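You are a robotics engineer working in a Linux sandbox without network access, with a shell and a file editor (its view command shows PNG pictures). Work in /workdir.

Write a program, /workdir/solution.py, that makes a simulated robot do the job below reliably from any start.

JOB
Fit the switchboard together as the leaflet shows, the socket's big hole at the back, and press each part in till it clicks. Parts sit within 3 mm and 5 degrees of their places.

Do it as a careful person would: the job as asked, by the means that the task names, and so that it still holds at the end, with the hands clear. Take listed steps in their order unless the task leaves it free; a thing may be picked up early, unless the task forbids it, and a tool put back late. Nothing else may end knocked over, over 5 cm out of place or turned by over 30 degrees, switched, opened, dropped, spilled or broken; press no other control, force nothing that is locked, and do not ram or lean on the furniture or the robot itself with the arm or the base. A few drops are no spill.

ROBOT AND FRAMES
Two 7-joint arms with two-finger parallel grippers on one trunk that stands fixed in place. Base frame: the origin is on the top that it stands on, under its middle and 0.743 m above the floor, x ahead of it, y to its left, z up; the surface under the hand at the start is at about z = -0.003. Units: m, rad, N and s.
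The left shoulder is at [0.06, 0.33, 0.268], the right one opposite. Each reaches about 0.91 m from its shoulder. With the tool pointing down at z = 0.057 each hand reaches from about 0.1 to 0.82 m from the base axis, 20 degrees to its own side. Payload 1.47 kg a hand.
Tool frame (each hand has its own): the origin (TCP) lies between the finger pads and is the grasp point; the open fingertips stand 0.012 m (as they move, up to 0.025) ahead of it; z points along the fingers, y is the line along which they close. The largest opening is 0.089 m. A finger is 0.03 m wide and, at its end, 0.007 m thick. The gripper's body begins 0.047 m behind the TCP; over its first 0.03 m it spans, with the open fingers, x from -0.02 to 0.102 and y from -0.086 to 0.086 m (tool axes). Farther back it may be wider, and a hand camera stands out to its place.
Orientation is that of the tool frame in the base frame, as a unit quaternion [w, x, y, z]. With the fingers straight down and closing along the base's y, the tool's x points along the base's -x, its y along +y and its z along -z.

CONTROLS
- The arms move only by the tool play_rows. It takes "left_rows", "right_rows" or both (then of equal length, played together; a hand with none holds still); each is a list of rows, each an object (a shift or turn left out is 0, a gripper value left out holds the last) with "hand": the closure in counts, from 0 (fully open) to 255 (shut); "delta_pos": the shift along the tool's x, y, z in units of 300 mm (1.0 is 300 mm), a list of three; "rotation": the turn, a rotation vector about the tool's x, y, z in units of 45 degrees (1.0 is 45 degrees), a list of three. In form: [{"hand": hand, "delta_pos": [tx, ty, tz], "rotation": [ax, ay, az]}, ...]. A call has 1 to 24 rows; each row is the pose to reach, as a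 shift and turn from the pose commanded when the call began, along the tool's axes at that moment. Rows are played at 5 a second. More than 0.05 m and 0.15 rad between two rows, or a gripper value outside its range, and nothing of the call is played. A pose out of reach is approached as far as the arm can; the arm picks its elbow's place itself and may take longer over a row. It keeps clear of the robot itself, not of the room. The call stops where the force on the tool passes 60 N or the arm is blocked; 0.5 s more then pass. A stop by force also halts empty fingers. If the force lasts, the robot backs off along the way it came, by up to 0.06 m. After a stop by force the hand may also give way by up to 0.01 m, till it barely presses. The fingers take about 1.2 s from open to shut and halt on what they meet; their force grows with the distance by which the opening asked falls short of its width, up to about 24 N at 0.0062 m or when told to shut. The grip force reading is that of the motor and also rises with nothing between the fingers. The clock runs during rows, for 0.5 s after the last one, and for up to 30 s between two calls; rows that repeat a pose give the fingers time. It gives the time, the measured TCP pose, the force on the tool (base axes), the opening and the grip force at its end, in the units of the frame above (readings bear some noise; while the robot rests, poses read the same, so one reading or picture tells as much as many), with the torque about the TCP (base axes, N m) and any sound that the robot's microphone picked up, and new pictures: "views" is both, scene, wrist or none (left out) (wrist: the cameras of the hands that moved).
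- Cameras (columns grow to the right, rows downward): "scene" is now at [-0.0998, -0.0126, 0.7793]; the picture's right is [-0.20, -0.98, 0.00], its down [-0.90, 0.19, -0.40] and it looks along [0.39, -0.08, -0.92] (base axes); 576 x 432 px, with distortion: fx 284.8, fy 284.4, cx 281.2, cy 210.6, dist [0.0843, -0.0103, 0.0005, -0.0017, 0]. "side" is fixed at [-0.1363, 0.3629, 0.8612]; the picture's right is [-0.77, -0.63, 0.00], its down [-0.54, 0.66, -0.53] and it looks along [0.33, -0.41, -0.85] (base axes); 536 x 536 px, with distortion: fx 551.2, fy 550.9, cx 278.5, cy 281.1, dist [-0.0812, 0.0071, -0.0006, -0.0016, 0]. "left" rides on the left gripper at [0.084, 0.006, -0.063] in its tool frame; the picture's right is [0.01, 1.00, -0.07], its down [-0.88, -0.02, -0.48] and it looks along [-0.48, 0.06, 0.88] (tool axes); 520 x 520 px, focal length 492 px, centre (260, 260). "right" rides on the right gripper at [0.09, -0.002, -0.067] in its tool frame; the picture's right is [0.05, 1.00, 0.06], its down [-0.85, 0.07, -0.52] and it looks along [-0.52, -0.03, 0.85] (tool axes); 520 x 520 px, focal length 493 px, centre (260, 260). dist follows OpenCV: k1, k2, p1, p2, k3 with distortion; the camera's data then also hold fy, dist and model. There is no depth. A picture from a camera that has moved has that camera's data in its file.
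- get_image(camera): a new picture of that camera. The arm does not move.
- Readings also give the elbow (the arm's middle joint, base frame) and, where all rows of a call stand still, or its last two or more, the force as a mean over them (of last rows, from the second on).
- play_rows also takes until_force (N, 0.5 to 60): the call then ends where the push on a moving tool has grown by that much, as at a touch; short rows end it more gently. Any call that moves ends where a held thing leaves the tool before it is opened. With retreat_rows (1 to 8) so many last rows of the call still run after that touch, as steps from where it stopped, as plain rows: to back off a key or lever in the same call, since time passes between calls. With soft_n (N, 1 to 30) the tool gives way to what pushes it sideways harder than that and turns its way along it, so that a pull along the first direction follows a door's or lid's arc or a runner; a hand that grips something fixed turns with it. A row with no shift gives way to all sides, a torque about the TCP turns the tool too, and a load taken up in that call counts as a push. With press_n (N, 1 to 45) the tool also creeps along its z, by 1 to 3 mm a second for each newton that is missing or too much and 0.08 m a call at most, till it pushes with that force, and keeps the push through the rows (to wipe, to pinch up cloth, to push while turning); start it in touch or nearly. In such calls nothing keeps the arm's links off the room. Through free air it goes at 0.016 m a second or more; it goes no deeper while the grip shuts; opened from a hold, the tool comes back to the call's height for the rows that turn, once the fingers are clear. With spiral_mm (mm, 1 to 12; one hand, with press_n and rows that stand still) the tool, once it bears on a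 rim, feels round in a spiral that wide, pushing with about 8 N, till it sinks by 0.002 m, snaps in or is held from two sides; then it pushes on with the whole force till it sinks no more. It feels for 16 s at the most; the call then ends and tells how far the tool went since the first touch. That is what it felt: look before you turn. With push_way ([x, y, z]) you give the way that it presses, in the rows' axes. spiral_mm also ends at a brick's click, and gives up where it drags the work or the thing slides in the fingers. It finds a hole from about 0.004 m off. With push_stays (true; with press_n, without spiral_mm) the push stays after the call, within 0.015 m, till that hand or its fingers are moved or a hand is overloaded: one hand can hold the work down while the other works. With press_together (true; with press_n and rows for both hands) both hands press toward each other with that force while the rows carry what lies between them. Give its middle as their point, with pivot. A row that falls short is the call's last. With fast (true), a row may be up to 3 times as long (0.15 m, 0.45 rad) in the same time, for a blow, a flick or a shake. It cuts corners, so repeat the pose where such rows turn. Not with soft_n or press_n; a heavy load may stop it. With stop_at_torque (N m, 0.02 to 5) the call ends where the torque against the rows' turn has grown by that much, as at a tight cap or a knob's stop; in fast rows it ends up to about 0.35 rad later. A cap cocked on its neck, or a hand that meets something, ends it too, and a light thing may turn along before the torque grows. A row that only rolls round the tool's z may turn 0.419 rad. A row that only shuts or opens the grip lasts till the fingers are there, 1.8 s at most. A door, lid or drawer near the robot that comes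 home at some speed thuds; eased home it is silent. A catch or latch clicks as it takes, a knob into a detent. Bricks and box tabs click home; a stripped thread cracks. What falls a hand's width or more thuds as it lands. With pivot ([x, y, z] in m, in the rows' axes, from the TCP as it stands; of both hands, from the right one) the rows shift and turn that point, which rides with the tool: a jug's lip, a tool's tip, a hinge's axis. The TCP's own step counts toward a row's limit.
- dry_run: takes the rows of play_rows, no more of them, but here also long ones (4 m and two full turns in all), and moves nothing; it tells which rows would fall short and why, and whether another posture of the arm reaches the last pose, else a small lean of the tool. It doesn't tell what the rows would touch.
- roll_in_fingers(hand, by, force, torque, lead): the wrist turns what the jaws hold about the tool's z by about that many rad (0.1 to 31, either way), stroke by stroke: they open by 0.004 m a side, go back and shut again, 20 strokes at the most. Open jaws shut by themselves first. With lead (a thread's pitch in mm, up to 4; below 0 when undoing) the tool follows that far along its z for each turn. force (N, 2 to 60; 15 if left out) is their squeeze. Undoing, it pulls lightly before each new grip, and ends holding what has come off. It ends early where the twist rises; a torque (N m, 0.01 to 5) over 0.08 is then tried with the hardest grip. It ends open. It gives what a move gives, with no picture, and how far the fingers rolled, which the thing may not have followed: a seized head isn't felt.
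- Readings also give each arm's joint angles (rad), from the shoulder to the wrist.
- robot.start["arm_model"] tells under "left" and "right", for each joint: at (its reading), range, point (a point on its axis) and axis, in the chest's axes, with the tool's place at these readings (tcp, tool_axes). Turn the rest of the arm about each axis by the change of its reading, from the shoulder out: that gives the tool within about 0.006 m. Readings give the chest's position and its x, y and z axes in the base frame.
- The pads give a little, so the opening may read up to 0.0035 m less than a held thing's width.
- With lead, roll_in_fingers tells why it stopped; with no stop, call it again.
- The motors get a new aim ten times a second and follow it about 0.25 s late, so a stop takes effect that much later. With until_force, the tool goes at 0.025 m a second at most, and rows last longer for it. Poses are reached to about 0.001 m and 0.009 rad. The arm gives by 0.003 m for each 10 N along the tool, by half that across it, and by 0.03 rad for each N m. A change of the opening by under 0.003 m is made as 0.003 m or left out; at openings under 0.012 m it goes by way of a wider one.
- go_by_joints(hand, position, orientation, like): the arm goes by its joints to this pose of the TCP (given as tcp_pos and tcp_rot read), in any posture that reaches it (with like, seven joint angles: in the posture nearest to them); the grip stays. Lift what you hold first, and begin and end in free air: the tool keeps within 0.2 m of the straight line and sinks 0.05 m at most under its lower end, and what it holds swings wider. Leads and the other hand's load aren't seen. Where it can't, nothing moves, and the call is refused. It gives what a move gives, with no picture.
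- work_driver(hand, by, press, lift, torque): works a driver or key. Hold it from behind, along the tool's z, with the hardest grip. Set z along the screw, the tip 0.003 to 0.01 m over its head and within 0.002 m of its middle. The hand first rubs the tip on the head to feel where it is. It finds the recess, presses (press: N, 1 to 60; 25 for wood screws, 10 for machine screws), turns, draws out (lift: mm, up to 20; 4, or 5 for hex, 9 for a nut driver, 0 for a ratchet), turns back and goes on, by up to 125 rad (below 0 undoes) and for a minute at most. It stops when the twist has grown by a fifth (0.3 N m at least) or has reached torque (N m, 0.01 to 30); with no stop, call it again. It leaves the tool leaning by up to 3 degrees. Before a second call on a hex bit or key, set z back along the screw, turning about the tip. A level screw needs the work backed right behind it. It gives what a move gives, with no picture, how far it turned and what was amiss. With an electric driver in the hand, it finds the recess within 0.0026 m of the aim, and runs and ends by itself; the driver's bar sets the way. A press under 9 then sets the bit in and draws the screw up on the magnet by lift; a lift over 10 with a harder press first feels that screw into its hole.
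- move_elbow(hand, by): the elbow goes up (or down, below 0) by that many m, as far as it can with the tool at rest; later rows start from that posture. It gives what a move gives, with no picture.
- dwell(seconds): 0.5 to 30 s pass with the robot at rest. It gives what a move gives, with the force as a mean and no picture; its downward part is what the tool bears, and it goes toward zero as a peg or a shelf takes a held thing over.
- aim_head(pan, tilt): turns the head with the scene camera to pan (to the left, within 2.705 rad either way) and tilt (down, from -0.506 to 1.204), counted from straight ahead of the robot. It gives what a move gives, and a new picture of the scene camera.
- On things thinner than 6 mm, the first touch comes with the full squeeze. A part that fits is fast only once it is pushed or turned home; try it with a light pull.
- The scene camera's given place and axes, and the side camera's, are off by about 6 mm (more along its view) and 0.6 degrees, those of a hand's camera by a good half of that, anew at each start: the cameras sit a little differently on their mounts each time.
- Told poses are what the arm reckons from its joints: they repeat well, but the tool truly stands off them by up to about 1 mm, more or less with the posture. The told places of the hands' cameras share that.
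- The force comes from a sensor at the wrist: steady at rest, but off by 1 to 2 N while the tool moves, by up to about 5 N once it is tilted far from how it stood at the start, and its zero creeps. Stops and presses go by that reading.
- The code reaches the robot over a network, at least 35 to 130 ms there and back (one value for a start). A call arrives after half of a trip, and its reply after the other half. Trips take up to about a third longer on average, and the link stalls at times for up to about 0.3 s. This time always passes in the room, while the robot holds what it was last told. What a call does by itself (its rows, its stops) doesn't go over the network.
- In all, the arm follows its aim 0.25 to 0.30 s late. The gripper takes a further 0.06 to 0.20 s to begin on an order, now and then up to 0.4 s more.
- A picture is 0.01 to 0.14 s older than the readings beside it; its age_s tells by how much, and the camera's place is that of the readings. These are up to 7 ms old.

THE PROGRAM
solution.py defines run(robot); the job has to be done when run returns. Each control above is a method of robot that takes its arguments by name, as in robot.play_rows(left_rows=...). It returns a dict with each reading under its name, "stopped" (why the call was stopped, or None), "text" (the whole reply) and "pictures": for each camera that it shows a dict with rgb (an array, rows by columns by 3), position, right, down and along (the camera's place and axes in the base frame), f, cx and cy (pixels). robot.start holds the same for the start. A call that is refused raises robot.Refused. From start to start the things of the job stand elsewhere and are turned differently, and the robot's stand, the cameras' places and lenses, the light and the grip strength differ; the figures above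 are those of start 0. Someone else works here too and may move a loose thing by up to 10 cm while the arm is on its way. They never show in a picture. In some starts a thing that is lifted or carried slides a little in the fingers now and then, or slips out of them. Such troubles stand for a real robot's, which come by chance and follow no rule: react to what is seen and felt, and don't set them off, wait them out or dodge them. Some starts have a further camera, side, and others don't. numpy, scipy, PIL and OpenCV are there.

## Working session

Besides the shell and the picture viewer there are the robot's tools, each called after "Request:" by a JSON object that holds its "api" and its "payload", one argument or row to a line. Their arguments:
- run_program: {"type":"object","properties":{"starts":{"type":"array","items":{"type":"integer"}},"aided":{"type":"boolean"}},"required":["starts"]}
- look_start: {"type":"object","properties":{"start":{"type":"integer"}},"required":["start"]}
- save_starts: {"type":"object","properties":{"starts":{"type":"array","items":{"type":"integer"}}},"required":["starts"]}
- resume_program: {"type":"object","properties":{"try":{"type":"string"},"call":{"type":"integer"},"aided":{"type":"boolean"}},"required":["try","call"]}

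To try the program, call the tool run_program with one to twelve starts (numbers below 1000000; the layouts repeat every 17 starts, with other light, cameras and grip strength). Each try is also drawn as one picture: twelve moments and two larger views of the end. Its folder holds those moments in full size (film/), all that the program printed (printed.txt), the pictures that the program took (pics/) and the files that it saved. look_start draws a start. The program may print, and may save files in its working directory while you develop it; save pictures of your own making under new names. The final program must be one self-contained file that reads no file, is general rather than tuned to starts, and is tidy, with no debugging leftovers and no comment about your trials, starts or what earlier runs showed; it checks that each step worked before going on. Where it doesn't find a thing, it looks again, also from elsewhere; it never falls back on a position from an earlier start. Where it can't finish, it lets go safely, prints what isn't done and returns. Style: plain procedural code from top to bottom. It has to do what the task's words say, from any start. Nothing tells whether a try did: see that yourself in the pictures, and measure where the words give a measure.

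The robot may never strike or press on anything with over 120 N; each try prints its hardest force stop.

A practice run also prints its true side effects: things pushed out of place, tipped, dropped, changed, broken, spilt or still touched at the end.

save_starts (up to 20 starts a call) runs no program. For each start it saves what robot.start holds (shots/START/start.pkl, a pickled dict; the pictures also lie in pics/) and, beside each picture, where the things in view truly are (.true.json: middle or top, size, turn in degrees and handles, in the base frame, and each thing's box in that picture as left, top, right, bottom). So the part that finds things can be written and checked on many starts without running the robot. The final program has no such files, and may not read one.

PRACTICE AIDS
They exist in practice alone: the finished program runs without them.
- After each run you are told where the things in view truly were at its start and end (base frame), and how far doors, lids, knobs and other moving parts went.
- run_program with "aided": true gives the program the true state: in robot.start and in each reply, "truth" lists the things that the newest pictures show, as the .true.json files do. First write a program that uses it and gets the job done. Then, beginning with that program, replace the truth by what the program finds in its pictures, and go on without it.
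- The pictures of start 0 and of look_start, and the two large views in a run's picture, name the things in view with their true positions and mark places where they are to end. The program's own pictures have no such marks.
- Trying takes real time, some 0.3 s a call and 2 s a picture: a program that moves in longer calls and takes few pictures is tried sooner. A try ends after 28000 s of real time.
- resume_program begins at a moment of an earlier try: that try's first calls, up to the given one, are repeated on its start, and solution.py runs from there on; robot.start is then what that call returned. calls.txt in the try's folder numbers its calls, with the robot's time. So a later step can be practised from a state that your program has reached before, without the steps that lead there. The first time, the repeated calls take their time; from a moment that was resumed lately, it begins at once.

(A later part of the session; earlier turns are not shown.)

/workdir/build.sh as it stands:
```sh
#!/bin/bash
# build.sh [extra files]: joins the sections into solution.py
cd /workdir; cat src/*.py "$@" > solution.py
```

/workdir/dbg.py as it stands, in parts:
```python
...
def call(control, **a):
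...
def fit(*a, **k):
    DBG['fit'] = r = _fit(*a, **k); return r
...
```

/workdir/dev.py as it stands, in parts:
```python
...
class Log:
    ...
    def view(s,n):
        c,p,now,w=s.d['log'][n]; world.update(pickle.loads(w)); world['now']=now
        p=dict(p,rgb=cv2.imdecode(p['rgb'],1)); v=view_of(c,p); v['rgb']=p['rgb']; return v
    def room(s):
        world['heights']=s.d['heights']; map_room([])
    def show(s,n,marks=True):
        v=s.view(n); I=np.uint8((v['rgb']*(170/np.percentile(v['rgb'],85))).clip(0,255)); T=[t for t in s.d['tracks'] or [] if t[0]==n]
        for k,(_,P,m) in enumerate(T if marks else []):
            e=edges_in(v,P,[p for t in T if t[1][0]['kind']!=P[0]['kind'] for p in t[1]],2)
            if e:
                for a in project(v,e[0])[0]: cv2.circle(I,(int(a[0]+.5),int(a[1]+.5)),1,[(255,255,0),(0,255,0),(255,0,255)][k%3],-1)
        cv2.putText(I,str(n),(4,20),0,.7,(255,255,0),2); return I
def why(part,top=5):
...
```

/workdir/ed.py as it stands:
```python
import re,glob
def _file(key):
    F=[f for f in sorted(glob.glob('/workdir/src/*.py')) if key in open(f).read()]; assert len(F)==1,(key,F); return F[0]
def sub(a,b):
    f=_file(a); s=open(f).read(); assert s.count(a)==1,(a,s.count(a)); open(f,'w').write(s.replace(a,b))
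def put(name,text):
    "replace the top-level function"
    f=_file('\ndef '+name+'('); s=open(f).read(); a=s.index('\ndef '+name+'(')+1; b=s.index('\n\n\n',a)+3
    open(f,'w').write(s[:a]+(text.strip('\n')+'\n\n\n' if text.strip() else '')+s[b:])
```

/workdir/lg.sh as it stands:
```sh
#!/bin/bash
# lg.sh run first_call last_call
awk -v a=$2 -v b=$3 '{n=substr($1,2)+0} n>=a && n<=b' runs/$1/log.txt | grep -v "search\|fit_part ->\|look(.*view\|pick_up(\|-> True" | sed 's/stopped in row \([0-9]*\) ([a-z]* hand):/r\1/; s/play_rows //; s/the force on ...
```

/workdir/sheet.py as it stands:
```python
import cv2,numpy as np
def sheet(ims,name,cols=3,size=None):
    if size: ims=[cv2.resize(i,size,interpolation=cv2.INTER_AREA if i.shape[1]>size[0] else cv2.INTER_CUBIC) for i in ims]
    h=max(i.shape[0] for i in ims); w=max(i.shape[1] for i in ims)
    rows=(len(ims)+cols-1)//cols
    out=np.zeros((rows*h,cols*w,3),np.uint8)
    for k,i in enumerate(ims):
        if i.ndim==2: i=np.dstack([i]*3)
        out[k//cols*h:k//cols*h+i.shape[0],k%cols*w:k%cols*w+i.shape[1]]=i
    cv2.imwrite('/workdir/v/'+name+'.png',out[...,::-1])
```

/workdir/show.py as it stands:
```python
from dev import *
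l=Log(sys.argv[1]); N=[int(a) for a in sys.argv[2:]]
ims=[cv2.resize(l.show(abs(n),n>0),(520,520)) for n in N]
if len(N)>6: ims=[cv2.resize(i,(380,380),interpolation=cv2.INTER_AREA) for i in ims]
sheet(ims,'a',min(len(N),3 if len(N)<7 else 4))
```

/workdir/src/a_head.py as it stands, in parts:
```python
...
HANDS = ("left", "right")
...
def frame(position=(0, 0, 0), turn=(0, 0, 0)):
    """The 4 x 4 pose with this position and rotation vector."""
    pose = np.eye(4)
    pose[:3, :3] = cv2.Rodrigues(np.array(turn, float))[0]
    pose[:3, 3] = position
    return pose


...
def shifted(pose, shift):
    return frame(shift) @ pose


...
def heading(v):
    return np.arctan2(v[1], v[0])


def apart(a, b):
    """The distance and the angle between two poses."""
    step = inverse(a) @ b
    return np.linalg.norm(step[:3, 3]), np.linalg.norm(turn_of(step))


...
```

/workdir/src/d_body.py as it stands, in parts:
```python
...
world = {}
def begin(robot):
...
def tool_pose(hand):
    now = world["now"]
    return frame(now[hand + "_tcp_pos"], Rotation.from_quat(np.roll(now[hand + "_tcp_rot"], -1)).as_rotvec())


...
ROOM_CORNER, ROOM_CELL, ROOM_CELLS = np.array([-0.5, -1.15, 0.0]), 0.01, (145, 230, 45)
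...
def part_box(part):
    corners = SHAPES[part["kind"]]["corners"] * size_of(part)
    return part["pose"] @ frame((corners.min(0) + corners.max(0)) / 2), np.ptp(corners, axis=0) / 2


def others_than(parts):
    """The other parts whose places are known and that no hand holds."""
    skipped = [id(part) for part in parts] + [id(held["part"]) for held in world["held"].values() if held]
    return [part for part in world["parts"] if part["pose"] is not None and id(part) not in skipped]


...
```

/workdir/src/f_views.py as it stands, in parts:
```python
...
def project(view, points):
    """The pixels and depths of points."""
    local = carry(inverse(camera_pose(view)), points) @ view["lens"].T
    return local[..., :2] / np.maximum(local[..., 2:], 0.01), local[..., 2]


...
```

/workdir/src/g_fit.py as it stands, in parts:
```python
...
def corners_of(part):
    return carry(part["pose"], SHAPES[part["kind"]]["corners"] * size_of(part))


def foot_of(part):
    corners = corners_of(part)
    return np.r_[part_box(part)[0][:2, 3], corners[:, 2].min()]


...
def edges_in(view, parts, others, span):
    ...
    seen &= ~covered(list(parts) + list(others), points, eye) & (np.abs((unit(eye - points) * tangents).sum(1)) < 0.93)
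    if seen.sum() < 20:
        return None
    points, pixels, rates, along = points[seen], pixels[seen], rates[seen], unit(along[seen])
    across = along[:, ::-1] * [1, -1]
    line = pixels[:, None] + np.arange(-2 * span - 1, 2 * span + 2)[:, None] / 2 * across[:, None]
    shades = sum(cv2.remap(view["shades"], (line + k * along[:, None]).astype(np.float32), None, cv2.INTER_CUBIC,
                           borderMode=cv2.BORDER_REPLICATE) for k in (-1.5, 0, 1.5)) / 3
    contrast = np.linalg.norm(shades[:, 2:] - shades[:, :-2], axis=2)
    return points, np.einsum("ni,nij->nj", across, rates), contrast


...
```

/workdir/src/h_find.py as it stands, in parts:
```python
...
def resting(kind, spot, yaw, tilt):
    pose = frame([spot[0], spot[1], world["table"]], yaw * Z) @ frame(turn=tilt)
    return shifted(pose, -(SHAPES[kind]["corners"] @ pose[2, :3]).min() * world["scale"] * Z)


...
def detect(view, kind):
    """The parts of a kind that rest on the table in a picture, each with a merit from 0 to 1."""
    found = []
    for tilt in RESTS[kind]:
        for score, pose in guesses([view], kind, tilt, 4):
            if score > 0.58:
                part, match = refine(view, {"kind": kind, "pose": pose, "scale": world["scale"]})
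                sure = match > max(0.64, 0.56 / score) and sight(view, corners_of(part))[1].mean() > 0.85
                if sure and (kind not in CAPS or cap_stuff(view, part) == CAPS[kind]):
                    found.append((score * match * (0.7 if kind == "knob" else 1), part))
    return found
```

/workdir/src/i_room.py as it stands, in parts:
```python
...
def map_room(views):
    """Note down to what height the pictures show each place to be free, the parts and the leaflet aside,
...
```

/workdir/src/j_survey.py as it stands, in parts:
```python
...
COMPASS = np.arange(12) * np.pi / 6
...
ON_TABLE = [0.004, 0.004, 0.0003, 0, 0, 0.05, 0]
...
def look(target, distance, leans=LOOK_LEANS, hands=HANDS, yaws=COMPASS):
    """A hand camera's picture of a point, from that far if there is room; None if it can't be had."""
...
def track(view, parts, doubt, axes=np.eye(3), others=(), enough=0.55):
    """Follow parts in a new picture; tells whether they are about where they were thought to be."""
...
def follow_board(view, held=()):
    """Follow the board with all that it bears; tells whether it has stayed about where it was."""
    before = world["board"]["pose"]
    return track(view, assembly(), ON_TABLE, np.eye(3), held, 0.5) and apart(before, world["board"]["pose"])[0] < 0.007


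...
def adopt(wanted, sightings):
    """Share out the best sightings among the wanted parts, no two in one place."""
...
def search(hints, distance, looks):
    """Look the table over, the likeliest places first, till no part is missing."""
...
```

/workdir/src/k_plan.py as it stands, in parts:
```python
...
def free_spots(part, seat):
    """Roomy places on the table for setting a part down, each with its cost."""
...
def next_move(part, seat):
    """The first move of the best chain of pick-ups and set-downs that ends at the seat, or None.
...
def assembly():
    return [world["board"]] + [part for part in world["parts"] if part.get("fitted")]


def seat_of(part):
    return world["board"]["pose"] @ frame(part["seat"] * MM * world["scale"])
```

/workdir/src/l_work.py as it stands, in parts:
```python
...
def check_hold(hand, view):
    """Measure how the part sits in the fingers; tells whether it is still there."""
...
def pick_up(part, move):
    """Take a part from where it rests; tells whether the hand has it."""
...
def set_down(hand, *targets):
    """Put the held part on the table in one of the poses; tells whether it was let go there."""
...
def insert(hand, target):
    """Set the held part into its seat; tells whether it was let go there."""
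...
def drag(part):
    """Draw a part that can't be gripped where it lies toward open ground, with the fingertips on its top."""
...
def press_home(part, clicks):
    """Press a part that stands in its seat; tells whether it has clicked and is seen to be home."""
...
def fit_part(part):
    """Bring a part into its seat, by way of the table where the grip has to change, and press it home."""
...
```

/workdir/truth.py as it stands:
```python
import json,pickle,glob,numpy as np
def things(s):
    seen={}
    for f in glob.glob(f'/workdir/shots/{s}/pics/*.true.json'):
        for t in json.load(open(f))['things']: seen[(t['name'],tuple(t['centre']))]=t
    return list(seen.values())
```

```bash
cd /workdir && cp -r src src_bak2 && cat > an.sh <<'E'
#!/bin/bash
# an.sh NNN : anomalies per try
for d in runs/$1_start*; do echo "== $d $(tail -1 $d/log.txt) refused $(grep -c REFUSED $d/log.txt)"; grep "insert -> F\|press_home -> F\|pick_up -> F\|set_down -> F\|drag(\|SHORT\|held thing\|its limit\|Traceback\|follow_board\|work_at\|blocked\|thud" $d/log.txt | sed 's/  */ /g; s/play_rows//; s/stopped in row//; s/until_force/uf/; s/(.*-> False/ F/; s/-> False/F/' | cut -c1-${2:-60} | head -${3:-14} | tr '\n' ';'; echo; done
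E
chmod +x an.sh; ./an.sh 017
```

```text
== runs/017_start0 [336 625] real 772 cpu 88 refused 1
[77 167] !  {}  3 (left hand): the held thing left [0.1866, ;[138 276] !  {'uf': 38}  16 (right hand): the force on the t;[208 406] !  {}  4 (right hand): the held thing left [0.181,;
== runs/017_start1 [405 754] real 885 cpu 117 refused 0
[77 180] !  {}  5 (right hand): the held thing left [0.2019,;[78 180] pick_up F;[163 330] !  {'uf': 38}  18 (right hand): the force on the t;[174 354] !  {}  4 (right hand): the held thing left [0.3044;[209 419] !  {}  4 (right hand): the held thing left [0.3122;[262 510] !  {}  4 (right hand): the held thing left [0.3173;[296 571] !  {'uf': 38}  18 (right hand): the force on the t;[344 646] !  {}  3 (right hand): the held thing left [0.3124;[365 682] pick_up F;
== runs/017_start10 [371 678] real 753 cpu 86 refused 4
[134 265] !  {}  3 (left hand): the held thing left [0.3087,;[235 438] !  {}  2 (left hand): the held thing left [0.271, ;[290 536] ! go_by_joints {} stopped (right hand): the held t;[291 537] insert F;[300 551] drag(cover);
== runs/017_start13 [383 714] real 809 cpu 97 refused 2
[167 333] insert F;[182 358] press_home F;[186 366] pick_up F;[194 378] press_home F;
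== runs/017_start15 [322 572] real 694 cpu 81 refused 2
[177 337] insert F;
== runs/017_start16 [447 815] real 892 cpu 122 refused 0
[157 312] drag(switch);[204 406] insert F;[331 627] pick_up F;[369 688] insert F;[409 751] !  {}  3 (right hand): the held thing left [0.1895;
== runs/017_start2 [371 744] real 876 cpu 154 refused 1
[210 457] pick_up F;[333 679] !  {}  3 (left hand): the held thing left [0.248, ;
== runs/017_start3 [353 662] real 748 cpu 93 refused 0
[54 122] pick_up F;[88 186] !  {}  4 (right hand): the held thing left [0.1316,;[128 253] insert F;[209 413] !  {'uf': 38}  19 (right hand): the force on the t;[262 504] insert F;[295 559] press_home F;
== runs/017_start6 [407 742] real 836 cpu 95 refused 9
[81 171] drag(switch);[91 193] drag(switch);[195 374] insert F;[234 437] insert F;
== runs/017_start7 [520 955] real 1027 cpu 156 refused 1
[97 218] follow_board F;[97 218] insert F;[218 439] pick_up F;[246 485] pick_up F;[285 548] insert F;
== runs/017_start8 [686 1208] real 1255 cpu 179 refused 10
[91 168] SHORT row 5 (row 5: the arm would meet the robot's ;[92 169] pick_up F;[100 181] press_home F;[111 204] pick_up F;[120 219] press_home F;[124 225] pick_up F;[149 268] SHORT row 5 (row 5: the arm would meet the robot's;[150 270] pick_up F;[245 435] SHORT row 6 (row 6: the arm would meet the robot's;[246 436] pick_up F;[271 478] SHORT row 5 (row 5: the arm would meet the robot's;[272 480] pick_up F;[506 898] insert F;[550 969] insert F;
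== runs/017_start9 [437 798] real 900 cpu 110 refused 2
[166 335] insert F;[208 409] !  {}  4 (right hand): the held thing left [0.3943;[249 477] pick_up F;[284 546] !  {}  5 (right hand): the held thing left [0.3877;[363 670] insert F;[365 674] ! go_by_joints {} stopped (right hand): the held t;[365 674] set_down F;[399 737] !  {'uf': 38}  5 (right hand): the held thing left;
```

```bash
cd /workdir && ./lg.sh 017_start3 200 212 150 | grep -v "track.*board\|lower("; ./lg.sh 017_start3 280 305 150 | grep -v "lower("; export OMP_NUM_THREADS=1; grep "find_board ->" runs/017_start3/log.txt | tail -1
```

```text
[201 392] press_home(switch, 2)
[204 398] track v36 switch 1 m0.69 mm [0.5 0.1 0.8] deg [-0.2 -1.3 -0. ] 
[204 398] height_in_seat(view36, switch) -> 0.0072
[207 405] ! {'uf': 10} r10 F [0.1326, 0.1348, 0.0712] [0.1, 0.0, 1.3] 0.0159 
[208 409] ! {'uf': 25} r15 F [0.1328, 0.1343, 0.0701] [0.0, 0.9, 2.5] 0.0159 ool changed by as much as was asked; the commanded pose now lies on the r
[209 413] ! {'uf': 38} r19 F snap [0.1334, 0.1342, 0.065] [-0.4, -0.4, 1.7] 0.0157 ool passed its limit at 88 N (the readings are from after the stop)
[210 415] push_in(right, [0.1325 0.1342 0.0648], 2) -> None
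[280 533] track v48 pilot light 1 m0.66 mm [ 0.6 0. -0.9] deg [ 0. 0. -0.4] 
[284 541] insert(right, [0.1326 0.1166 0.008 ])
[287 544] track v49 pilot light 1 m0.60 mm [0.1 0.5 0.1] deg [0.1 1.1 0.1] 
[287 544] track v49 board 4 m0.64 mm [-0.2 0.3 0. ] deg [0. 0. 0.] 
[289 550] ! {'uf': 5} r15 F [0.1328, 0.1108, 0.0577] [0.1, -0.8, 1.8] 0.04 
[290 554] ! {'uf': 20} r14 F [0.1323, 0.111, 0.052] [0.0, -0.7, 1.2] 0.04 
[292 557] press_home(pilot light, 3)
[295 559] track v50 board 4 m0.70 mm [-0.1 -0.2 -0.2] deg [ 0. 0. -0.] 
[295 559] track v50 pilot light 1 m0.52 mm [-0.1 -0.4 0.8] deg [ 1.9 -0.6 -0. ] FAIL
[295 559] height_in_seat(view50, pilot light) -> None
[295 559] press_home -> False
[295 559] find_board()
[299 565] track v51 board 4 m0.73 mm [-0. 0. 0.] deg [ 0. 0. -0.] 
[299 565] find_board -> view51
[299 565] look_in_seat(view51, pilot light)
[299 565] look_in_seat -> None
[302 570] adopt pil:None
[305 574] adopt pil:None
[299 565]   find_board -> view51
```

```bash
cd /workdir && export OMP_NUM_THREADS=1; python show.py 017_start3 50 -50 -51
```

```text
(no output)
```

View /workdir/v/a.png

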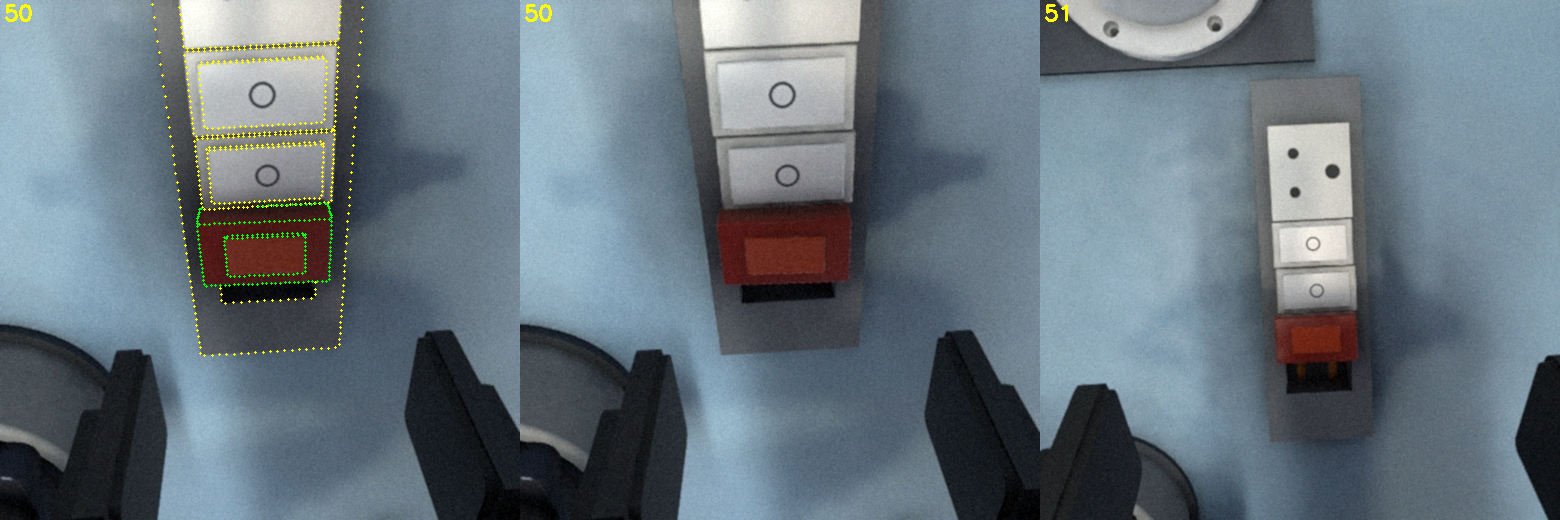

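```bash
cd /workdir && cat > t20.py <<'E'
import re,glob,sys
for d in sorted(glob.glob('runs/%s_start*'%sys.argv[1]),key=lambda d:int(d.split('start')[1])):
    out=[]; mode=None; note=''
    for l in open(d+'/log.txt'):
        if 'calibrate' in l: sc=re.search(r'scale ([\d.]+)',l)[1]
        if 'fit_part(' in l: out.append('|'+l.split('fit_part(')[1][:2])
        if 'insert(' in l or 'press_home(' in l: mode=1
        if 'insert ->' in l or 'press_home ->' in l: mode=None
        if not mode: continue
        if '! ' in l and 'until_force' in l:
            note=('*' if 'snap' in l else '')+(''.join('!'+x for x in re.findall(r'limit at (\d+)',l)))
        m=re.search(r'lower\(\w+, \[.*?\](?:, (\d+))?.*-> (-?[\d.]+)',l)
        if m:
            f=int(m[1] or 5); h=float(m[2])*1000-(0.4*f if f>=25 else 0); out.append('%d:%.1f%s'%(f,h,note)); note=''
        m=re.search(r'height_in_seat.*-> (-?[\d.]+)',l)
        if m and float(m[1])>0.001: out.append('v%.1f'%(float(m[1])*1000))
    s=' '.join(out); print(d.split('start')[1],sc[:4],s[s.index('|sw') if '|sw' in s else 0:s.index('|co') if '|co' in s else None])
E
python t20.py 017
```

```text
0 1.04 |sw 5:14.5 20:8.9 v8.9 10:7.5 25:6.2 38:0.3*!60 |sw 5:14.6 20:8.1 v8.2 10:7.9 25:6.4 38:0.4* v1.3 |pi 5:11.0 20:5.6 v8.6 10:7.5 25:6.5 38:-1.5* |di 5:14.9 20:9.0 v9.0 10:7.3 25:6.4 38:0.3* 
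1 1.01 |sw 5:14.8 20:7.6 v7.5 10:5.5 25:4.9 38:-0.8*!68 v2.7 10:-0.2 25:-1.3 38:-0.8 50:-1.7 |sw 5:13.2 20:4.7 v6.4 10:5.4 25:4.7 38:-1.7* |pi 5:14.8 20:8.7 v7.7 10:5.9 25:4.9 38:-1.6* |di 5:11.5 20:4.5 v7.5 10:5.4 25:4.8 38:-0.9*!62 
2 0.98 |sw 5:4.7 v4.7 10:3.6 25:-1.4* |sw 5:7.3 v7.1 10:4.0 25:-1.6* |pi 5:6.7 v5.3 10:4.3 25:-1.2* |di 5:7.1 v6.3 10:3.9 25:-1.2* 
3 1.00 |sw 5:13.9 20:7.6 v9.1 10:6.7 25:5.9 38:3.5* |sw 5:14.7 20:6.2 v7.2 10:6.4 25:5.3 38:0.2*!88 v1.4 |pi 5:16.5 5:13.7 20:8.0
6 1.01 |sw 5:9.3 v11.5 10:2.0 25:-1.2* |sw 5:7.5 v8.5 10:1.7 25:-1.3* |pi 5:7.5 v7.6 10:2.1 25:-1.3* |di 5:11.6 20:4.2 v7.5 10:3.9 25:-1.0* 
7 1.05 |sw 5:8.3 v9.3 10:5.2 25:-0.6* v1.6 |sw 5:7.8 v9.0 10:4.4 25:-0.5* |pi 5:8.8 v7.9 10:2.7 25:0.6* |di 5:8.4 v8.3 10:3.2 25:0.1* 
8 1.01 |sw v26.0 v23.9 5:10.3 20:8.5 v9.4 10:7.2 25:1.3* |sw 5:10.7 20:8.6 v8.5 10:6.8 25:1.4* v1.2 |pi 5:9.9 20:8.5 v7.5 10:7.5 25:2.3* |di 5:11.2 20:8.4 v8.5 10:7.7 25:1.9* 
9 1.06 |sw 5:15.2 20:7.6 v7.7 10:6.7 25:6.0 38:-0.8* |sw 5:15.0 20:8.3 v8.3 10:7.3 25:5.9 38:-0.7* |pi 5:15.0 20:8.5 v7.7 10:7.6 25:6.5 38:6.4 50:-0.7* |di 5:15.4 20:8.2 v8.4 10:7.1 25:6.5 38:-0.3* 
10 0.98 |sw 5:11.5 20:7.3 v7.9 10:5.4 25:-1.6* v1.7 |sw 5:10.8 20:6.9 v7.6 10:5.7 25:-0.9* v1.6 |pi 5:12.3 20:7.5 v6.7 10:5.6 25:3.4 38:-0.9* |di 5:11.1 20:7.1 v6.7 10:6.3 25:0.9* 
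13 0.92 |sw 5:6.3 v5.7 10:4.3 25:0.0* |sw v22.2 5:9.5 20:5.9 v7.2 10:4.4 25:-0.7* |pi 5:6.3 v5.4 10:4.4 25:-0.7* |di 5:11.9 20:11.1 v7.8 10:3.6 25:-0.2* 
15 0.95 |sw 5:13.3 20:7.3 v7.3 10:6.1 25:5.0 38:0.2* |sw 5:10.7 20:8.5 v8.2 10:5.6 25:0.4* |pi 5:10.7 20:9.1 v8.4 10:5.4 25:0.4* |di 5:13.3 20:8.1 v7.6 10:6.3 25:4.7 38:0.4* 
16 0.96 |sw 5:14.6 20:8.1 v8.2 10:2.7 25:-0.9* v1.4 |sw 5:7.1 v8.0 10:2.4 25:-0.5* |pi 5:7.6 v5.9 10:3.5 25:-0.5* |di 5:7.1 v7.3 10:3.4 25:-0.4* 
```

```bash
cd /workdir && sed -i 's/^    s=.*$/    s=" ".join(out); a=s.find("|sw"); b=s.index("|co") if "|co" in s else len(s); print(d.split("start")[1],sc[:4],s[a:b] if len(sys.argv)<3 else s[:a]+s[b:])/' t20.py && python t20.py 017 x; grep -h "held thing" runs/017_start[019]/log.txt | head -3 | cut -c1-200; ./lg.sh 017_start9 392 402 170 | grep "! "; ./lg.sh 017_start1 160 175 170 | grep "! \|height"
```

```text
0 1.04 |so 5:6.5 v1.6 10:1.9 25:1.4 38:-1.7* |co 5:0.7 10:1.8 25:0.1* |kn 5:1.0 10:1.2 25:0.0*
1 1.01 |so 5:4.7 10:0.1 25:0.2 38:-1.2* |co 5:8.9 5:9.6 5:9.8 5:1.0 v1.2 10:0.3 25:-1.5* |kn 5:1.2 10:1.0 25:0.4 38:-0.6*
2 0.98 |so 5:5.3 v1.8 10:0.1 25:-1.3* |co 5:0.9 v1.1 10:0.6 25:-0.9 38:-2.9* |kn 5:0.7 10:0.2 25:-1.0*
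3 1.00 |so 5:5.8 v1.8 10:1.4 25:1.1 38:0.1* 
6 1.01 |so 5:5.9 v2.0 10:1.3 25:0.0* |co 5:0.6 10:0.8 25:-0.7* |kn 5:5.8 5:5.4 5:6.4 5:0.2 10:0.7 25:-0.6*
7 1.05 |so 5:5.9 v1.7 10:0.7 25:-0.6* |co 5:1.5 10:1.0 25:-0.8* |kn 5:0.8 10:0.7 25:-0.8*
8 1.01 |so 5:5.1 v1.2 10:2.9 25:1.8* |co 5:10.3 5:10.6 5:9.1 5:10.2 5:9.3 5:10.2 5:10.3 5:9.6 5:9.7 5:9.9 5:10.2 5:10.6 5:9.9 5:10.9 5:1.1 v1.1 10:1.4* |kn 5:0.4 10:3.0 25:2.9 38:2.9 50:1.7*
9 1.06 |so 5:6.6 v1.5 10:1.5 25:1.5 38:1.4 50:0.1* |co 5:9.4 5:10.0 5:9.5 5:9.7 5:1.2 v1.1 10:1.5 25:-2.1 38:1.1* |kn 5:0.7 10:1.2 25:0.1*
10 0.98 |so 5:6.1 v1.5 10:0.8 25:-0.3* |co 5:1.4 v1.3 10:2.0 25:1.5 38:1.3* |kn 5:0.8 10:1.7 25:0.4*
13 0.92 |so 5:6.1 v1.1 10:1.3 25:0.2* |co 5:0.7 10:1.0 25:-0.5* |kn 5:5.2 5:-0.0 10:1.2 25:-0.4*
15 0.95 |so 5:6.4 v1.3 10:2.1 25:2.0 38:1.0* |co 5:0.7 v1.1 10:2.0 25:1.2* |kn 5:0.4 10:1.9 25:0.7*
16 0.96 |so 5:6.5 v1.4 10:0.9 25:-0.3* |co 5:9.4 5:9.7 5:8.8 5:9.6 5:1.0 10:1.0 25:-0.7* |kn 5:0.3 10:1.2 25:-0.5*
[77 167]     ! play_rows {} stopped in row 3 (left hand): the held thing left   [0.1866, -0.1384, 0.0663] [-0.4, 0.2, 0.9] 0.016 
[208 406]     ! play_rows {} stopped in row 4 (right hand): the held thing left  [0.181, -0.0475, 0.0818] [-0.6, 0.3, -0.1] 0.016 
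[77 180]     ! play_rows {} stopped in row 5 (right hand): the held thing left  [0.2019, -0.411, 0.0822] [-0.8, -0.1, -0.1] 0.0288 
[399 737] ! {'uf': 38} r5 the held thing left snap [0.4012, -0.3333, 0.0611] [-4.9, 0.1, 11.7] 0.0451 the tool; the commanded pose is now the measured one
[161 323] ! {'uf': 10} r10 F [0.3059, -0.2049, 0.0702] [-0.9, 0.0, 0.1] 0.0155 
[162 326] ! {'uf': 25} r14 F [0.307, -0.204, 0.0696] [0.9, 0.0, 2.2] 0.0161 ool changed by as much as was asked; the commanded pose now lies on the row's li
[163 330] ! {'uf': 38} r18 F snap [0.3074, -0.2046, 0.0639] [-0.9, 0.1, 0.3] 0.0155 ool passed its limit at 68 N (the readings are from after the stop); the command
[167 334] height_in_seat(view31, switch) -> 0.0027
[172 348] ! {'uf': 38} r15 F [0.3136, -0.2009, 0.0639] [0.9, 0.7, 1.7] 0.0109 ool changed by as much as was asked; the commanded pose now lies on the row's li
[174 354] ! {} r4 the held thing left [0.3044, -0.2056, 0.0778] [-0.5, 0.2, 0.0] 0.0152 
```

```bash
cd /workdir && cat > t21.py <<'E'
from dev import *
kind=sys.argv[2]; ims=[]
for s in map(int,sys.argv[3:]):
    l=Log('%s_start%d'%(sys.argv[1],s)); T=l.d['tracks']; rows=[]
    N=sorted({n for n,P,m in T if P[0]['kind']==kind}&{n for n,P,m in T if P[0]['kind']=='board'})
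    for n in N:
        v=l.view(n); hand=v['camera']; held=world['held'][hand]
        if not held or len(rows)>=6: continue
        part=held['part']; ax=world['board']['pose'][:3,:3]; p0=part['pose'].copy()
        check_hold(hand,v); follow_board(v,[part]); b0=seat_of(part); p1=part['pose'].copy()
        track(v,assembly(),[.004,.004,.004,0,0,.03,0],np.eye(3),[part]); b1=seat_of(part)
        rows.append('%d h%s b%s'%(n,((p1-p0)[:3,3]@ax*1000).round(1),((b1-b0)[:3,3]@ax*1000).round(1)))
        if len(rows)==2: ims.append(cv2.resize(l.show(n),(400,400),interpolation=cv2.INTER_AREA))
    print(s,hand[0],'camdir %.0f'%(tool_pose(hand)[:3,0]@ax[:,0]),' '.join(' | '.join(rows).split()))
if ims: sheet(ims[:4],'a',4)
E
OMP_NUM_THREADS=1 python t21.py 017 cover 1 8 9 16 0 2 6 7 13 15
```

```text
1 r camdir 1 53 h[-0.9 0. -0.2] b[-0. -0. -0.] | 54 h[-0.1 -0.2 -0. ] b[-0. -0. -0.] | 55 h[ 0. -0.3 -0. ] b[-0. -0. -0.] | 56 h[0.2 0.2 0.3] b[0. 0. 0.]
8 l camdir -1 82 h[ 2.6 -0.3 -0.3] b[-0. -0. 0.1] | 83 h[-0.3 -0.2 -0. ] b[ 0. -0. -0.1] | 84 h[-0. 0.2 -0.3] b[ 0. -0. -0.1] | 85 h[ 0.1 -0. 0.4] b[-0. -0. 0.1] | 90 h[ 2.4 0. -0.6] b[ 0.2 0. -0.5] | 91 h[-0.1 0. 0.3] b[ 0. 0. -0.1]
9 r camdir -1 55 h[ 1. 0.2 -0.3] b[ 0. 0. -0.] | 56 h[-0.7 -0.1 -0.1] b[ 0.1 -0. -0.1] | 57 h[-0.4 -0.1 0. ] b[ 0. -0. -0.1] | 58 h[ 0. -0.4 0.1] b[-0. 0. 0.] | 62 h[1.1 0. 0. ] b[ 0. -0. -0.1]
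16 r camdir -1 55 h[-0.5 -0. -0.1] b[ 0.1 -0. -0.1] | 56 h[0.2 0.3 0.3] b[-0. 0. -0.] | 57 h[-0. -0.3 -0.4] b[ 0.1 0. -0.1] | 58 h[0.2 0. 0.1] b[ 0. -0. -0.] | 63 h[-0.2 0.2 -0. ] b[ 0.1 0. -0.1]
0 r camdir -1 49 h[ 0.7 0. -0.5] b[ 0. 0. -0.1]
2 l camdir -1 59 h[-1.1 0.6 -1.3] b[ 0. 0. -0.1]
6 r camdir -1 51 h[-0.2 -0.1 -0.4] b[ 0. -0. -0.1]
7 r camdir -1 88 h[-0.3 0.1 0.7] b[ 0. -0. -0.]
13 l camdir -1 55 h[ 0.8 -0.2 -0.3] b[-0. -0. 0.1]
15 r camdir -1 47 h[ 0.8 0.2 -0.6] b[ 0.1 -0. -0.2]
```

View /workdir/v/a.png

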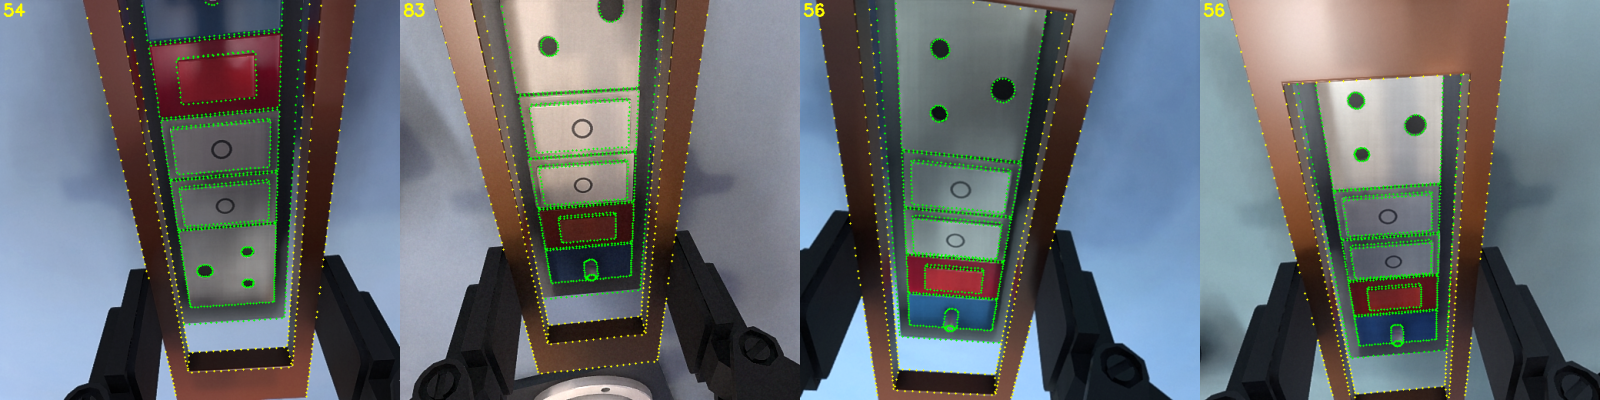

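```bash
cd /workdir && f(){ grep -B$3 "^\[$2 .*\($4\)" runs/017_start$1/log.txt | sed 's/  */ /g' | cut -c1-125 | grep -v "insert(\|insert ->\|pick_up ->\|search"; }; for a in "13 167" "15 177" "16 204" "3 128" "3 262" "6 195" "6 234" "7 285" "9 166"; do echo -n "$a: "; f $a 1 "insert -> F"; done; echo; f 7 97 4 "insert -> F"; echo;  for a in "1 365" "16 331" "2 210" "7 218" "7 246" "9 249"; do echo -n "$a: "; f $a 1 "pick_up -> F"; done; echo; f 6 81 4 drag;  f 6 91 4 drag; f 10 300 5 drag; ./lg.sh 017_start10 301 315 | grep "adopt\|next_m"; ./lg.sh 017_start16 157 175 | grep "adopt\|next_m\|! "; ./lg.sh 017_start6 92 105 | grep "adopt\|next_m\|! "
```

```text
13 167: [167 333] track v28 switch 1 m0.97 mm [-4.3 -0.2 5. ] deg [ 0. -6.2 -0.1] 
15 177: [177 337] track v32 pilot light 1 m0.94 mm [-4.3 0.1 4.3] deg [0.1 1. 0.1] 
16 204: [204 406] carry_over(right, [1], True) -> None
3 128: [128 253] track v25 switch 1 m0.89 mm [-5.4 -0. 3.7] deg [-0.1 -4.4 0. ] 
3 262: [262 504] track v44 pilot light 1 m0.56 mm [-0.6 -0.1 3. ] deg [-0.1 -1.3 -0.1] 
6 195: [195 374] track v31 pilot light 1 m0.92 mm [-0.9 -0. 5. ] deg [-0. 5.4 0. ] 
6 234: [234 437] track v36 pilot light 1 m0.82 mm [-2.8 0.1 3.1] deg [ 0.1 -4.8 -0.2] 
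7 285: [285 548] carry_over(right, [1], True) -> None
9 166: [166 335] track v29 switch 1 m0.88 mm [-3.9 -0. 6.7] deg [ 0.2 -6. -0.1] 

[97 218] track v19 socket 1 m0.80 mm [-0.1 -0.3 -0.4] deg [-0.1 0.3 0.1] 
[97 218] track v19 board 1 m0.17 mm [11. 1.8 -0. ] deg [ 0. 0. -1.6] FAIL
[97 218] follow_board(view19, [1]) -> False

1 365: [363 679] lower(left, [ 0.261 -0.3791 0.025 ]) -> 0.0002
16 331: [329 624] lower(right, [0.2817 0.0451 0.0147]) -> -0.0001
2 210: [210 457] track v39 pilot light 1 m0.10 mm [-7.4 9.6 0.2] deg [ 0. -0. -0.4] FAIL
7 218: [218 439] track v41 switch 1 m0.49 mm [ 4.4 -2.8 -0. ] deg [-0. -0. -1.7] FAIL
7 246: [246 485] track v49 switch 1 m0.49 mm [ 0.2 -1.7 0. ] deg [ 0. -0. 0.4] FAIL
9 249: [249 477] track v41 pilot light 1 m0.01 mm [-0.4 0. 0. ] deg [-0. -0. -0.] FAIL

[81 171] look([ 0.4 0.07 -0.008], 0.3000, [4]) -> view17
[81 171] adopt swi:[0.408 0.096]/0.82/82
[81 171] next_move(switch, [ 0.2396 -0.1325 0.004 ]) -> None
[81 171] drag(switch)
[91 193] look([ 0.4 0.07 -0.008], 0.3000, [4]) -> view18
[91 193] adopt swi:[0.403 0.097]/0.83/82
[91 193] next_move(switch, [ 0.2396 -0.1325 0.004 ]) -> None
[91 193] drag(switch)
[300 551] look([ 0.3 -0.09 -0.01], 0.3000, [4]) -> view46
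[300 551] track v46 knob 1 m0.95 mm [-0. 0.6 -0. ] deg [ 0. 0. -0.2] 
[300 551] adopt cov:[ 0.347 -0.129]/0.80/0
[300 551] next_move(cover, [ 0.3054 -0.0819 0.0224]) -> None
[300 551] drag(cover)
[310 572] adopt cov:[ 0.37 -0.167]/0.88/0
[310 572] next_move(cover, [ 0.3054 -0.0819 0.0224]) -> move(right n1 w55 lean 0/0 to [ 0.305 -0.082])
[157 312] adopt swi:[ 0.084 -0.076]/0.84/82
[157 312] next_move(switch, [0.1894 0.0821 0.0033]) -> None
[161 325] ! {'uf': 2} r20 F [0.0848, -0.0751, 0.0433] [-0.4, -0.8, -0.3] 0.016 
[162 328] ! {'press_n': 3} [0.1277, -0.1003, 0.041] [-0.8, -0.8, -0.3] 0.016 
[167 336] adopt swi:[ 0.093 -0.094]/0.86/82
[167 336] next_move(switch, [0.1894 0.0821 0.0033]) -> move(left n2 w39 lean 14/14 to [ 0.25 -0.12])
[95 206] ! {'uf': 2} r20 F [0.4068, 0.0953, 0.0445] [0.1, 0.4, 0.2] 0.0163 
[96 209] ! {'press_n': 3} [0.3639, 0.1195, 0.0369] [-0.1, 0.4, 1.7] 0.0163 
[101 216] adopt swi:[0.389 0.101]/0.82/82
[101 216] next_move(switch, [ 0.2396 -0.1325 0.004 ]) -> move(right n1 w41 lean -28/55 to [ 0.24 -0.133])
```

```bash
cd /workdir && cat > t22.py <<'E'
import dev
from dev import *
rng=np.random.default_rng(1); R=[]
TH=[0.05]
def crests(contrast):
    crest = np.zeros_like(contrast)
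    crest[:, 1:-1] = (contrast[:, 1:-1] >= contrast[:, :-2]) & (contrast[:, 1:-1] > contrast[:, 2:])
    return crest * contrast ** 2 / (contrast ** 2 + TH[0] ** 2)
dev.crests=crests
def grain(S): 
    S=cv2.blur(S,(1,3)); return np.median(np.linalg.norm(np.diff(S,axis=1),axis=2))
for s in map(int,sys.argv[2:]):
    l=Log('017_start%d'%s); T=[t for t in l.d['tracks'] if t[2]>0.5]
    T=sorted(T,key=lambda t:t[2]); T=T[:8]+[T[k] for k in rng.choice(len(T),8)]
    for n,P,m in T:
        v=l.view(n); S=v['shades']; oth=[p for p in world['parts'] if p['pose'] is not None and all(p['kind']!=q['kind'] or apart(p['pose'],q['pose'])[0]>0.015 for q in P)]
        offs=[frame(turn=rng.uniform(0,6.3)*Z)[:3,0]*rng.uniform(.015,.04) for _ in range(3)]; row=[]
        for g,k in ((1,None),(0.5,None),(1,4),(0.5,4),(0.5,3),(0.25,3)):
            v['shades']=S**g/g; TH[0]=0.05 if k is None else k*grain(v['shades'])
            t=fit([v],P,np.multiply(ON_TABLE,.2),oth,tries=1)[1]
            f=max(fit([v],[dict(p,pose=shifted(p['pose'],o)) for p in P],np.multiply(ON_TABLE,.5),oth,tries=1)[1] for o in offs) if P[0]['kind'] not in('board','cover') else np.nan
            row.append((t,f,TH[0]))
        R.append(row)
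pickle.dump(np.array(R),open(sys.argv[1],'wb'))
E
export OMP_NUM_THREADS=1; python t22.py m0.pkl 0 1 2 3 6 7 & python t22.py m1.pkl 8 9 10 13 15 16; wait; python - <<'E'
import pickle,numpy as np
np.set_printoptions(precision=3,suppress=True)
R=np.concatenate([pickle.load(open(f'/workdir/m{k}.pkl','rb')) for k in (0,1)])
for k in range(R.shape[1]): print(k,'true',np.percentile(R[:,k,0],[0,2,10,50]),'false',np.nanpercentile(R[:,k,1],[50,90,98]),'th',np.percentile(R[:,k,2],[0,50,100]))
E
```

```text
0 true [0.515 0.564 0.607 0.732] false [0.264 0.441 0.578] th [0.05 0.05 0.05]
1 true [0.622 0.644 0.706 0.81 ] false [0.311 0.46  0.545] th [0.05 0.05 0.05]
2 true [0.556 0.633 0.721 0.833] false [0.354 0.495 0.62 ] th [0.01  0.026 0.054]
3 true [0.62  0.675 0.738 0.859] false [0.377 0.548 0.666] th [0.012 0.032 0.069]
4 true [0.646 0.721 0.772 0.886] false [0.439 0.596 0.694] th [0.009 0.024 0.052]
5 true [0.677 0.727 0.774 0.897] false [0.451 0.607 0.686] th [0.009 0.026 0.059]
```

```bash
cd /workdir && python - <<'E'
from ed import *
sub("    contrast = np.linalg.norm(shades[:, 2:] - shades[:, :-2], axis=2)\n","    contrast = np.linalg.norm(shades[:, 2:] - shades[:, :-2], axis=2) / np.sqrt(shades.mean((1, 2)))[:, None]\n")
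sub("match > max(0.64, 0.56 / score)","match > max(0.67, 0.58 / score)")
E
head -24 exp4.py; grep -A12 "fit_part(knob" runs/017_start15/log.txt | cut -c1-110 | head -9; ./lg.sh 017_start6 81 89 | head; cat > t23.py <<'E'
from dev import *
l=Log('017_start6'); l.view(17); l.room(); p=world['parts'][2]; v=l.view(17); l.room(); adopt([p],detect(v,'switch')); print(foot_of(p), foot_of(world['leaflet']), np.degrees(heading(world['leaflet']['pose'][:,0])), world['leaflet']['scale']); why(p,4); print(bool(next_move(p,seat_of(p))))
E
OMP_NUM_THREADS=1 python t23.py
```

```text
import pickle
def run(robot):
    class R: start=pickle.load(open('/workdir/shots/15/start.pkl','rb'))
    begin(R); world['robot']=robot; world['now']=dict(robot.start); h='right'
    D=pickle.load(open('/workdir/runs/012_start15/log.pkl','rb')); world.update(pickle.loads(D['log'][19][3]))
    world['aim'][h]=tool_pose(h); held=world['held'][h]; part=held['part']; f=open('out.txt','w')
    for name,sh,tu in (('0',(0,0,0),(0,0,0)),('x+',(.001,0,0),(0,0,0)),('x-',(-.001,0,0),(0,0,0)),('y+',(0,.001,0),(0,0,0)),('y-',(0,-.001,0),(0,0,0)),('ry+',(0,0,0),(0,.05,0)),('ry-',(0,0,0),(0,-.05,0)),('rx+',(0,0,0),(.03,0,0)),('rx-',(0,0,0),(-.03,0,0))):
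        v=take_view(h); b=world['board']['pose'].copy(); check_hold(h,v); ok=track(v,assembly(),ON_TABLE,others=[part])
        print(name,ok,'board moved',((inverse(b)@world['board']['pose'])[:3,3]*1000).round(1),file=f)
        if not ok: break
        S=seat_of(part)@frame(sh,tu); S=min(alike('switch',S),key=lambda p:apart(p,part['pose'])[1]); T=S@inverse(held['in_hand']); A=world['board']['pose'][:3,:3]
        slide(h,shifted(T,.03*Z),0.005,still=2); out=[]
        for d in (18,15,13,11,9,10,12,15,18,22,26,40):
            r=slide(h,shifted(T,d*MM*Z),0.002,still=2); F=np.array(r['right_ft_force'])@A
            out.append('%d>%.1f(%.0f,%.0f,%.1f)'%(d,(r['right_tcp_pos'][2]-T[2,3])*1000,*F))
        print('  ',*out,file=f,flush=True)
[289 515] fit_part(knob)
[289 515]   search({}, 0.3000, 3)
[293 521]     look([ 0.36  -0.31  -0.005], 0.3000, [4]) -> view50
[293 521]     adopt kno:[ 0.364 -0.321]/0.65/0
[293 521]   search -> True
[293 521]   next_move(knob, [ 0.3458 -0.0927  0.0354]) -> move(right n1 w17 lean 0/0 to [ 0.346 -0.093])
[293 521]   pick_up(knob, move(right n1 w17 lean 0/0 to [ 0.346 -0.093]))
[297 528]     track v51 knob 1 m0.84 mm [ 0.3  0.1 -0.1] deg [ 0.   0.  -0.3] 
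[299 533]     lower(right, [ 0.3643 -0.3209  0.022 ]) -> 0.0003
[81 171] adopt swi:[0.408 0.096]/0.82/82
[81 171] next_move(switch, [ 0.2396 -0.1325 0.004 ]) -> None
[81 171] drag(switch)
[85 184] ! {'uf': 2} r20 F [0.4119, 0.0939, 0.0444] [-0.3, 0.5, 0.8] 0.016 
[85 184] lower(left, [0.4131 0.0931 0.0364], 2, 0.0010) -> 0.0080
[86 187] ! {'press_n': 3} [0.3687, 0.1183, 0.0363] [-0.4, -0.2, 0.0] 0.016 
[ 0.4083  0.0959 -0.0085] [ 0.5638 -0.0638 -0.0046] -78.94881451479543 0.9506443982018057
    left 41 28 -85 [[99, 82, 99, 99, 5, 62], [76, 57, 99, 99, -8, 41]]
    left 41 -28 95 [[99, 82, 99, 99, 5, 62], [76, 57, 99, 99, -8, 41]]
    right 41 28 -85 [[99, 82, 99, 99, 5, 63], [76, 57, 99, 99, -8, 41]]
    right 41 -28 95 [[99, 82, 99, 99, 5, 63], [76, 57, 99, 99, -8, 41]]
False
```

```bash
cd /workdir && cat > t23.py <<'E'
from dev import *
ims=[]
l=Log('017_start6'); I=l.show(17,False); v=l.view(17); I[~v['bare']]//=np.uint8([1,2,2]); ims.append(cv2.resize(I,(380,380)))
for s in (6,13,8):
    l=Log('017_start%d'%s); l.view(17 if s!=8 else 20); H=l.d['heights']; I=cv2.applyColorMap(np.uint8((H/0.29)**.5*255),cv2.COLORMAP_JET)[...,::-1].copy(); I[H==0]=255
    I=cv2.resize(I,None,fx=4,fy=4,interpolation=0)
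    for p in others_than([])+[world['leaflet']]:
        if p: cv2.polylines(I,[cv2.convexHull(np.int32((corners_of(p)[:,1::-1]-ROOM_CORNER[1::-1])*400+2))],True,(255,0,255),1)
    c=int((foot_of(world['board'])[1]+1.15)*400); ims.append(np.ascontiguousarray(I[160:540,c-190:c+190][::-1,::-1]))
sheet(ims,'a',4)
E
OMP_NUM_THREADS=1 python t23.py
cat > exp7.py <<'E'


import pickle
def run(robot):
    class R: start=pickle.load(open('/workdir/shots/15/start.pkl','rb'))
    begin(R); world['robot']=robot; world['now']=dict(robot.start)
    D=pickle.load(open('/workdir/runs/017_start15/log.pkl','rb')); world.update(pickle.loads(D['log'][51][3])); world['now']=dict(D['log'][51][2]); world['heights']=D['heights']; map_room([])
    call('dwell',seconds=.5)
    for h in HANDS: world['aim'][h]=tool_pose(h)
    part=world['parts'][-1]; spot=free_spots(part,seat_of(part))[0][0]
    for yaw in COMPASS:
        m=next_move(part,resting('knob',spot,yaw,-1.444*Y))
        if m and m['moves']==1: break
    print(pick_up(part,m),set_down(m['grip']['hand'],m['to']))
    a=heading(part['pose'][:3,2]); c=part_box(part)[0][:3,3]; out=[]
    for yaw,lean,d in ((a,0.5,.3),(a,-.2,.17),(a+np.pi,-.2,.17),(a+np.pi,0.15,.17)):
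        v=look(c,d,[lean],HANDS,[yaw])
        if v: out.append((v['shades'],project(v,c)[0]))
    pickle.dump(out,open('k.pkl','wb'))
E
./build.sh exp7.py
```

```text
(no output)
```

View /workdir/v/a.png

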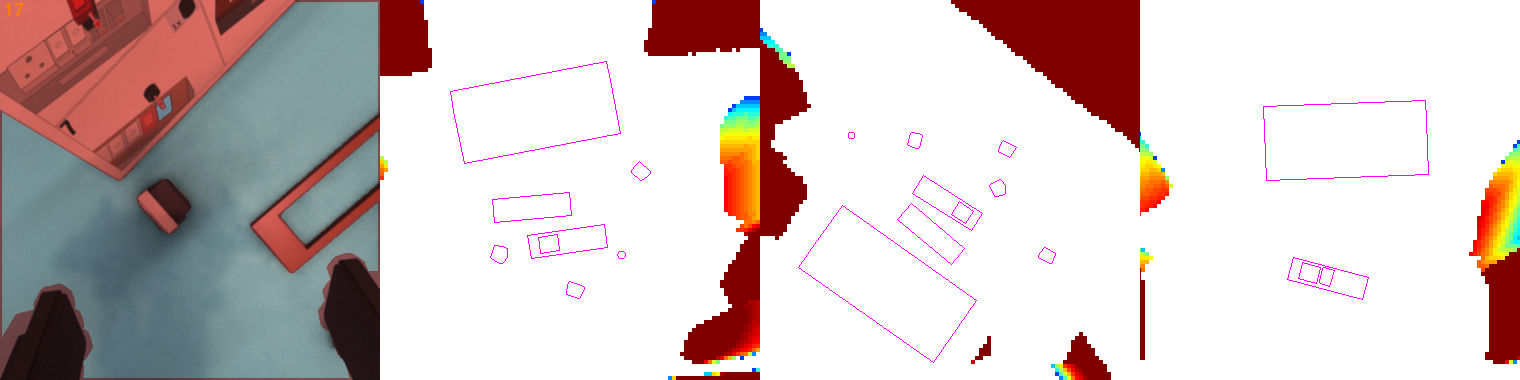

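Request:
{"api": "resume_program", "payload": {
  "try": "017_start15",
  "call": 292
}}

```text
start 15: the program crashed; ended at 524 s after 1 calls; force stops 0; side effects: none; picture: runs/018_start15/film.png
truly, at the start (base frame, m): switchboard back middle [0.294, -0.071, 0.011], turned -24.0 degrees; socket module middle [0.276, -0.216, 0.01], turned 111.0 degrees; switch module middle [0.253, 0.112, 0.006], turned 5.0 degrees; switch module middle [0.459, -0.276, 0.006], turned -174.0 degrees; pilot light module middle [0.344, 0.062, 0.006], turned -102.0 degrees; dimmer module middle [0.468, 0.103, 0.006], turned 38.0 degrees; cover plate middle [0.468, -0.089, 0.0], turned -113.0 degrees; dimmer knob middle [0.364, -0.321, 0.002], turned 19.0 degrees; green ledger middle [0.432, 0.409, 0.02], turned -79.0 degrees; switchboard leaflet middle [0.65, -0.084, 0.127], turned -84.0 degrees; black ledger middle [0.467, -0.596, 0.102], turned -32.0 degrees
truly, at the end (base frame, m): switchboard back middle [0.294, -0.071, 0.011], turned -24.0 degrees; socket module middle [0.253, -0.052, 0.021], turned -25.0 degrees; switch module middle [0.284, -0.066, 0.022], turned -23.0 degrees; switch module middle [0.304, -0.075, 0.022], turned -24.0 degrees; pilot light module middle [0.325, -0.085, 0.022], turned 154.0 degrees; dimmer module middle [0.346, -0.094, 0.025], turned -24.0 degrees; cover plate middle [0.294, -0.071, 0.032], turned -25.0 degrees; dimmer knob middle [0.364, -0.321, 0.002], turned 19.0 degrees; black ledger middle [0.467, -0.596, 0.102], turned -32.0 degrees; switchboard leaflet middle [0.65, -0.084, 0.127], turned -84.0 degrees
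Traceback (most recent call last):
  File "solution.py", line 1734, in run
    print(pick_up(part,m),set_down(m['grip']['hand'],m['to']))
          ~~~~~~~^^^^^^^^
  File "solution.py", line 1508, in pick_up
    grip, hand = move["grip"], move["grip"]["hand"]
                 ~~~~^^^^^^^^
TypeError: 'NoneType' object is not subscriptable
```

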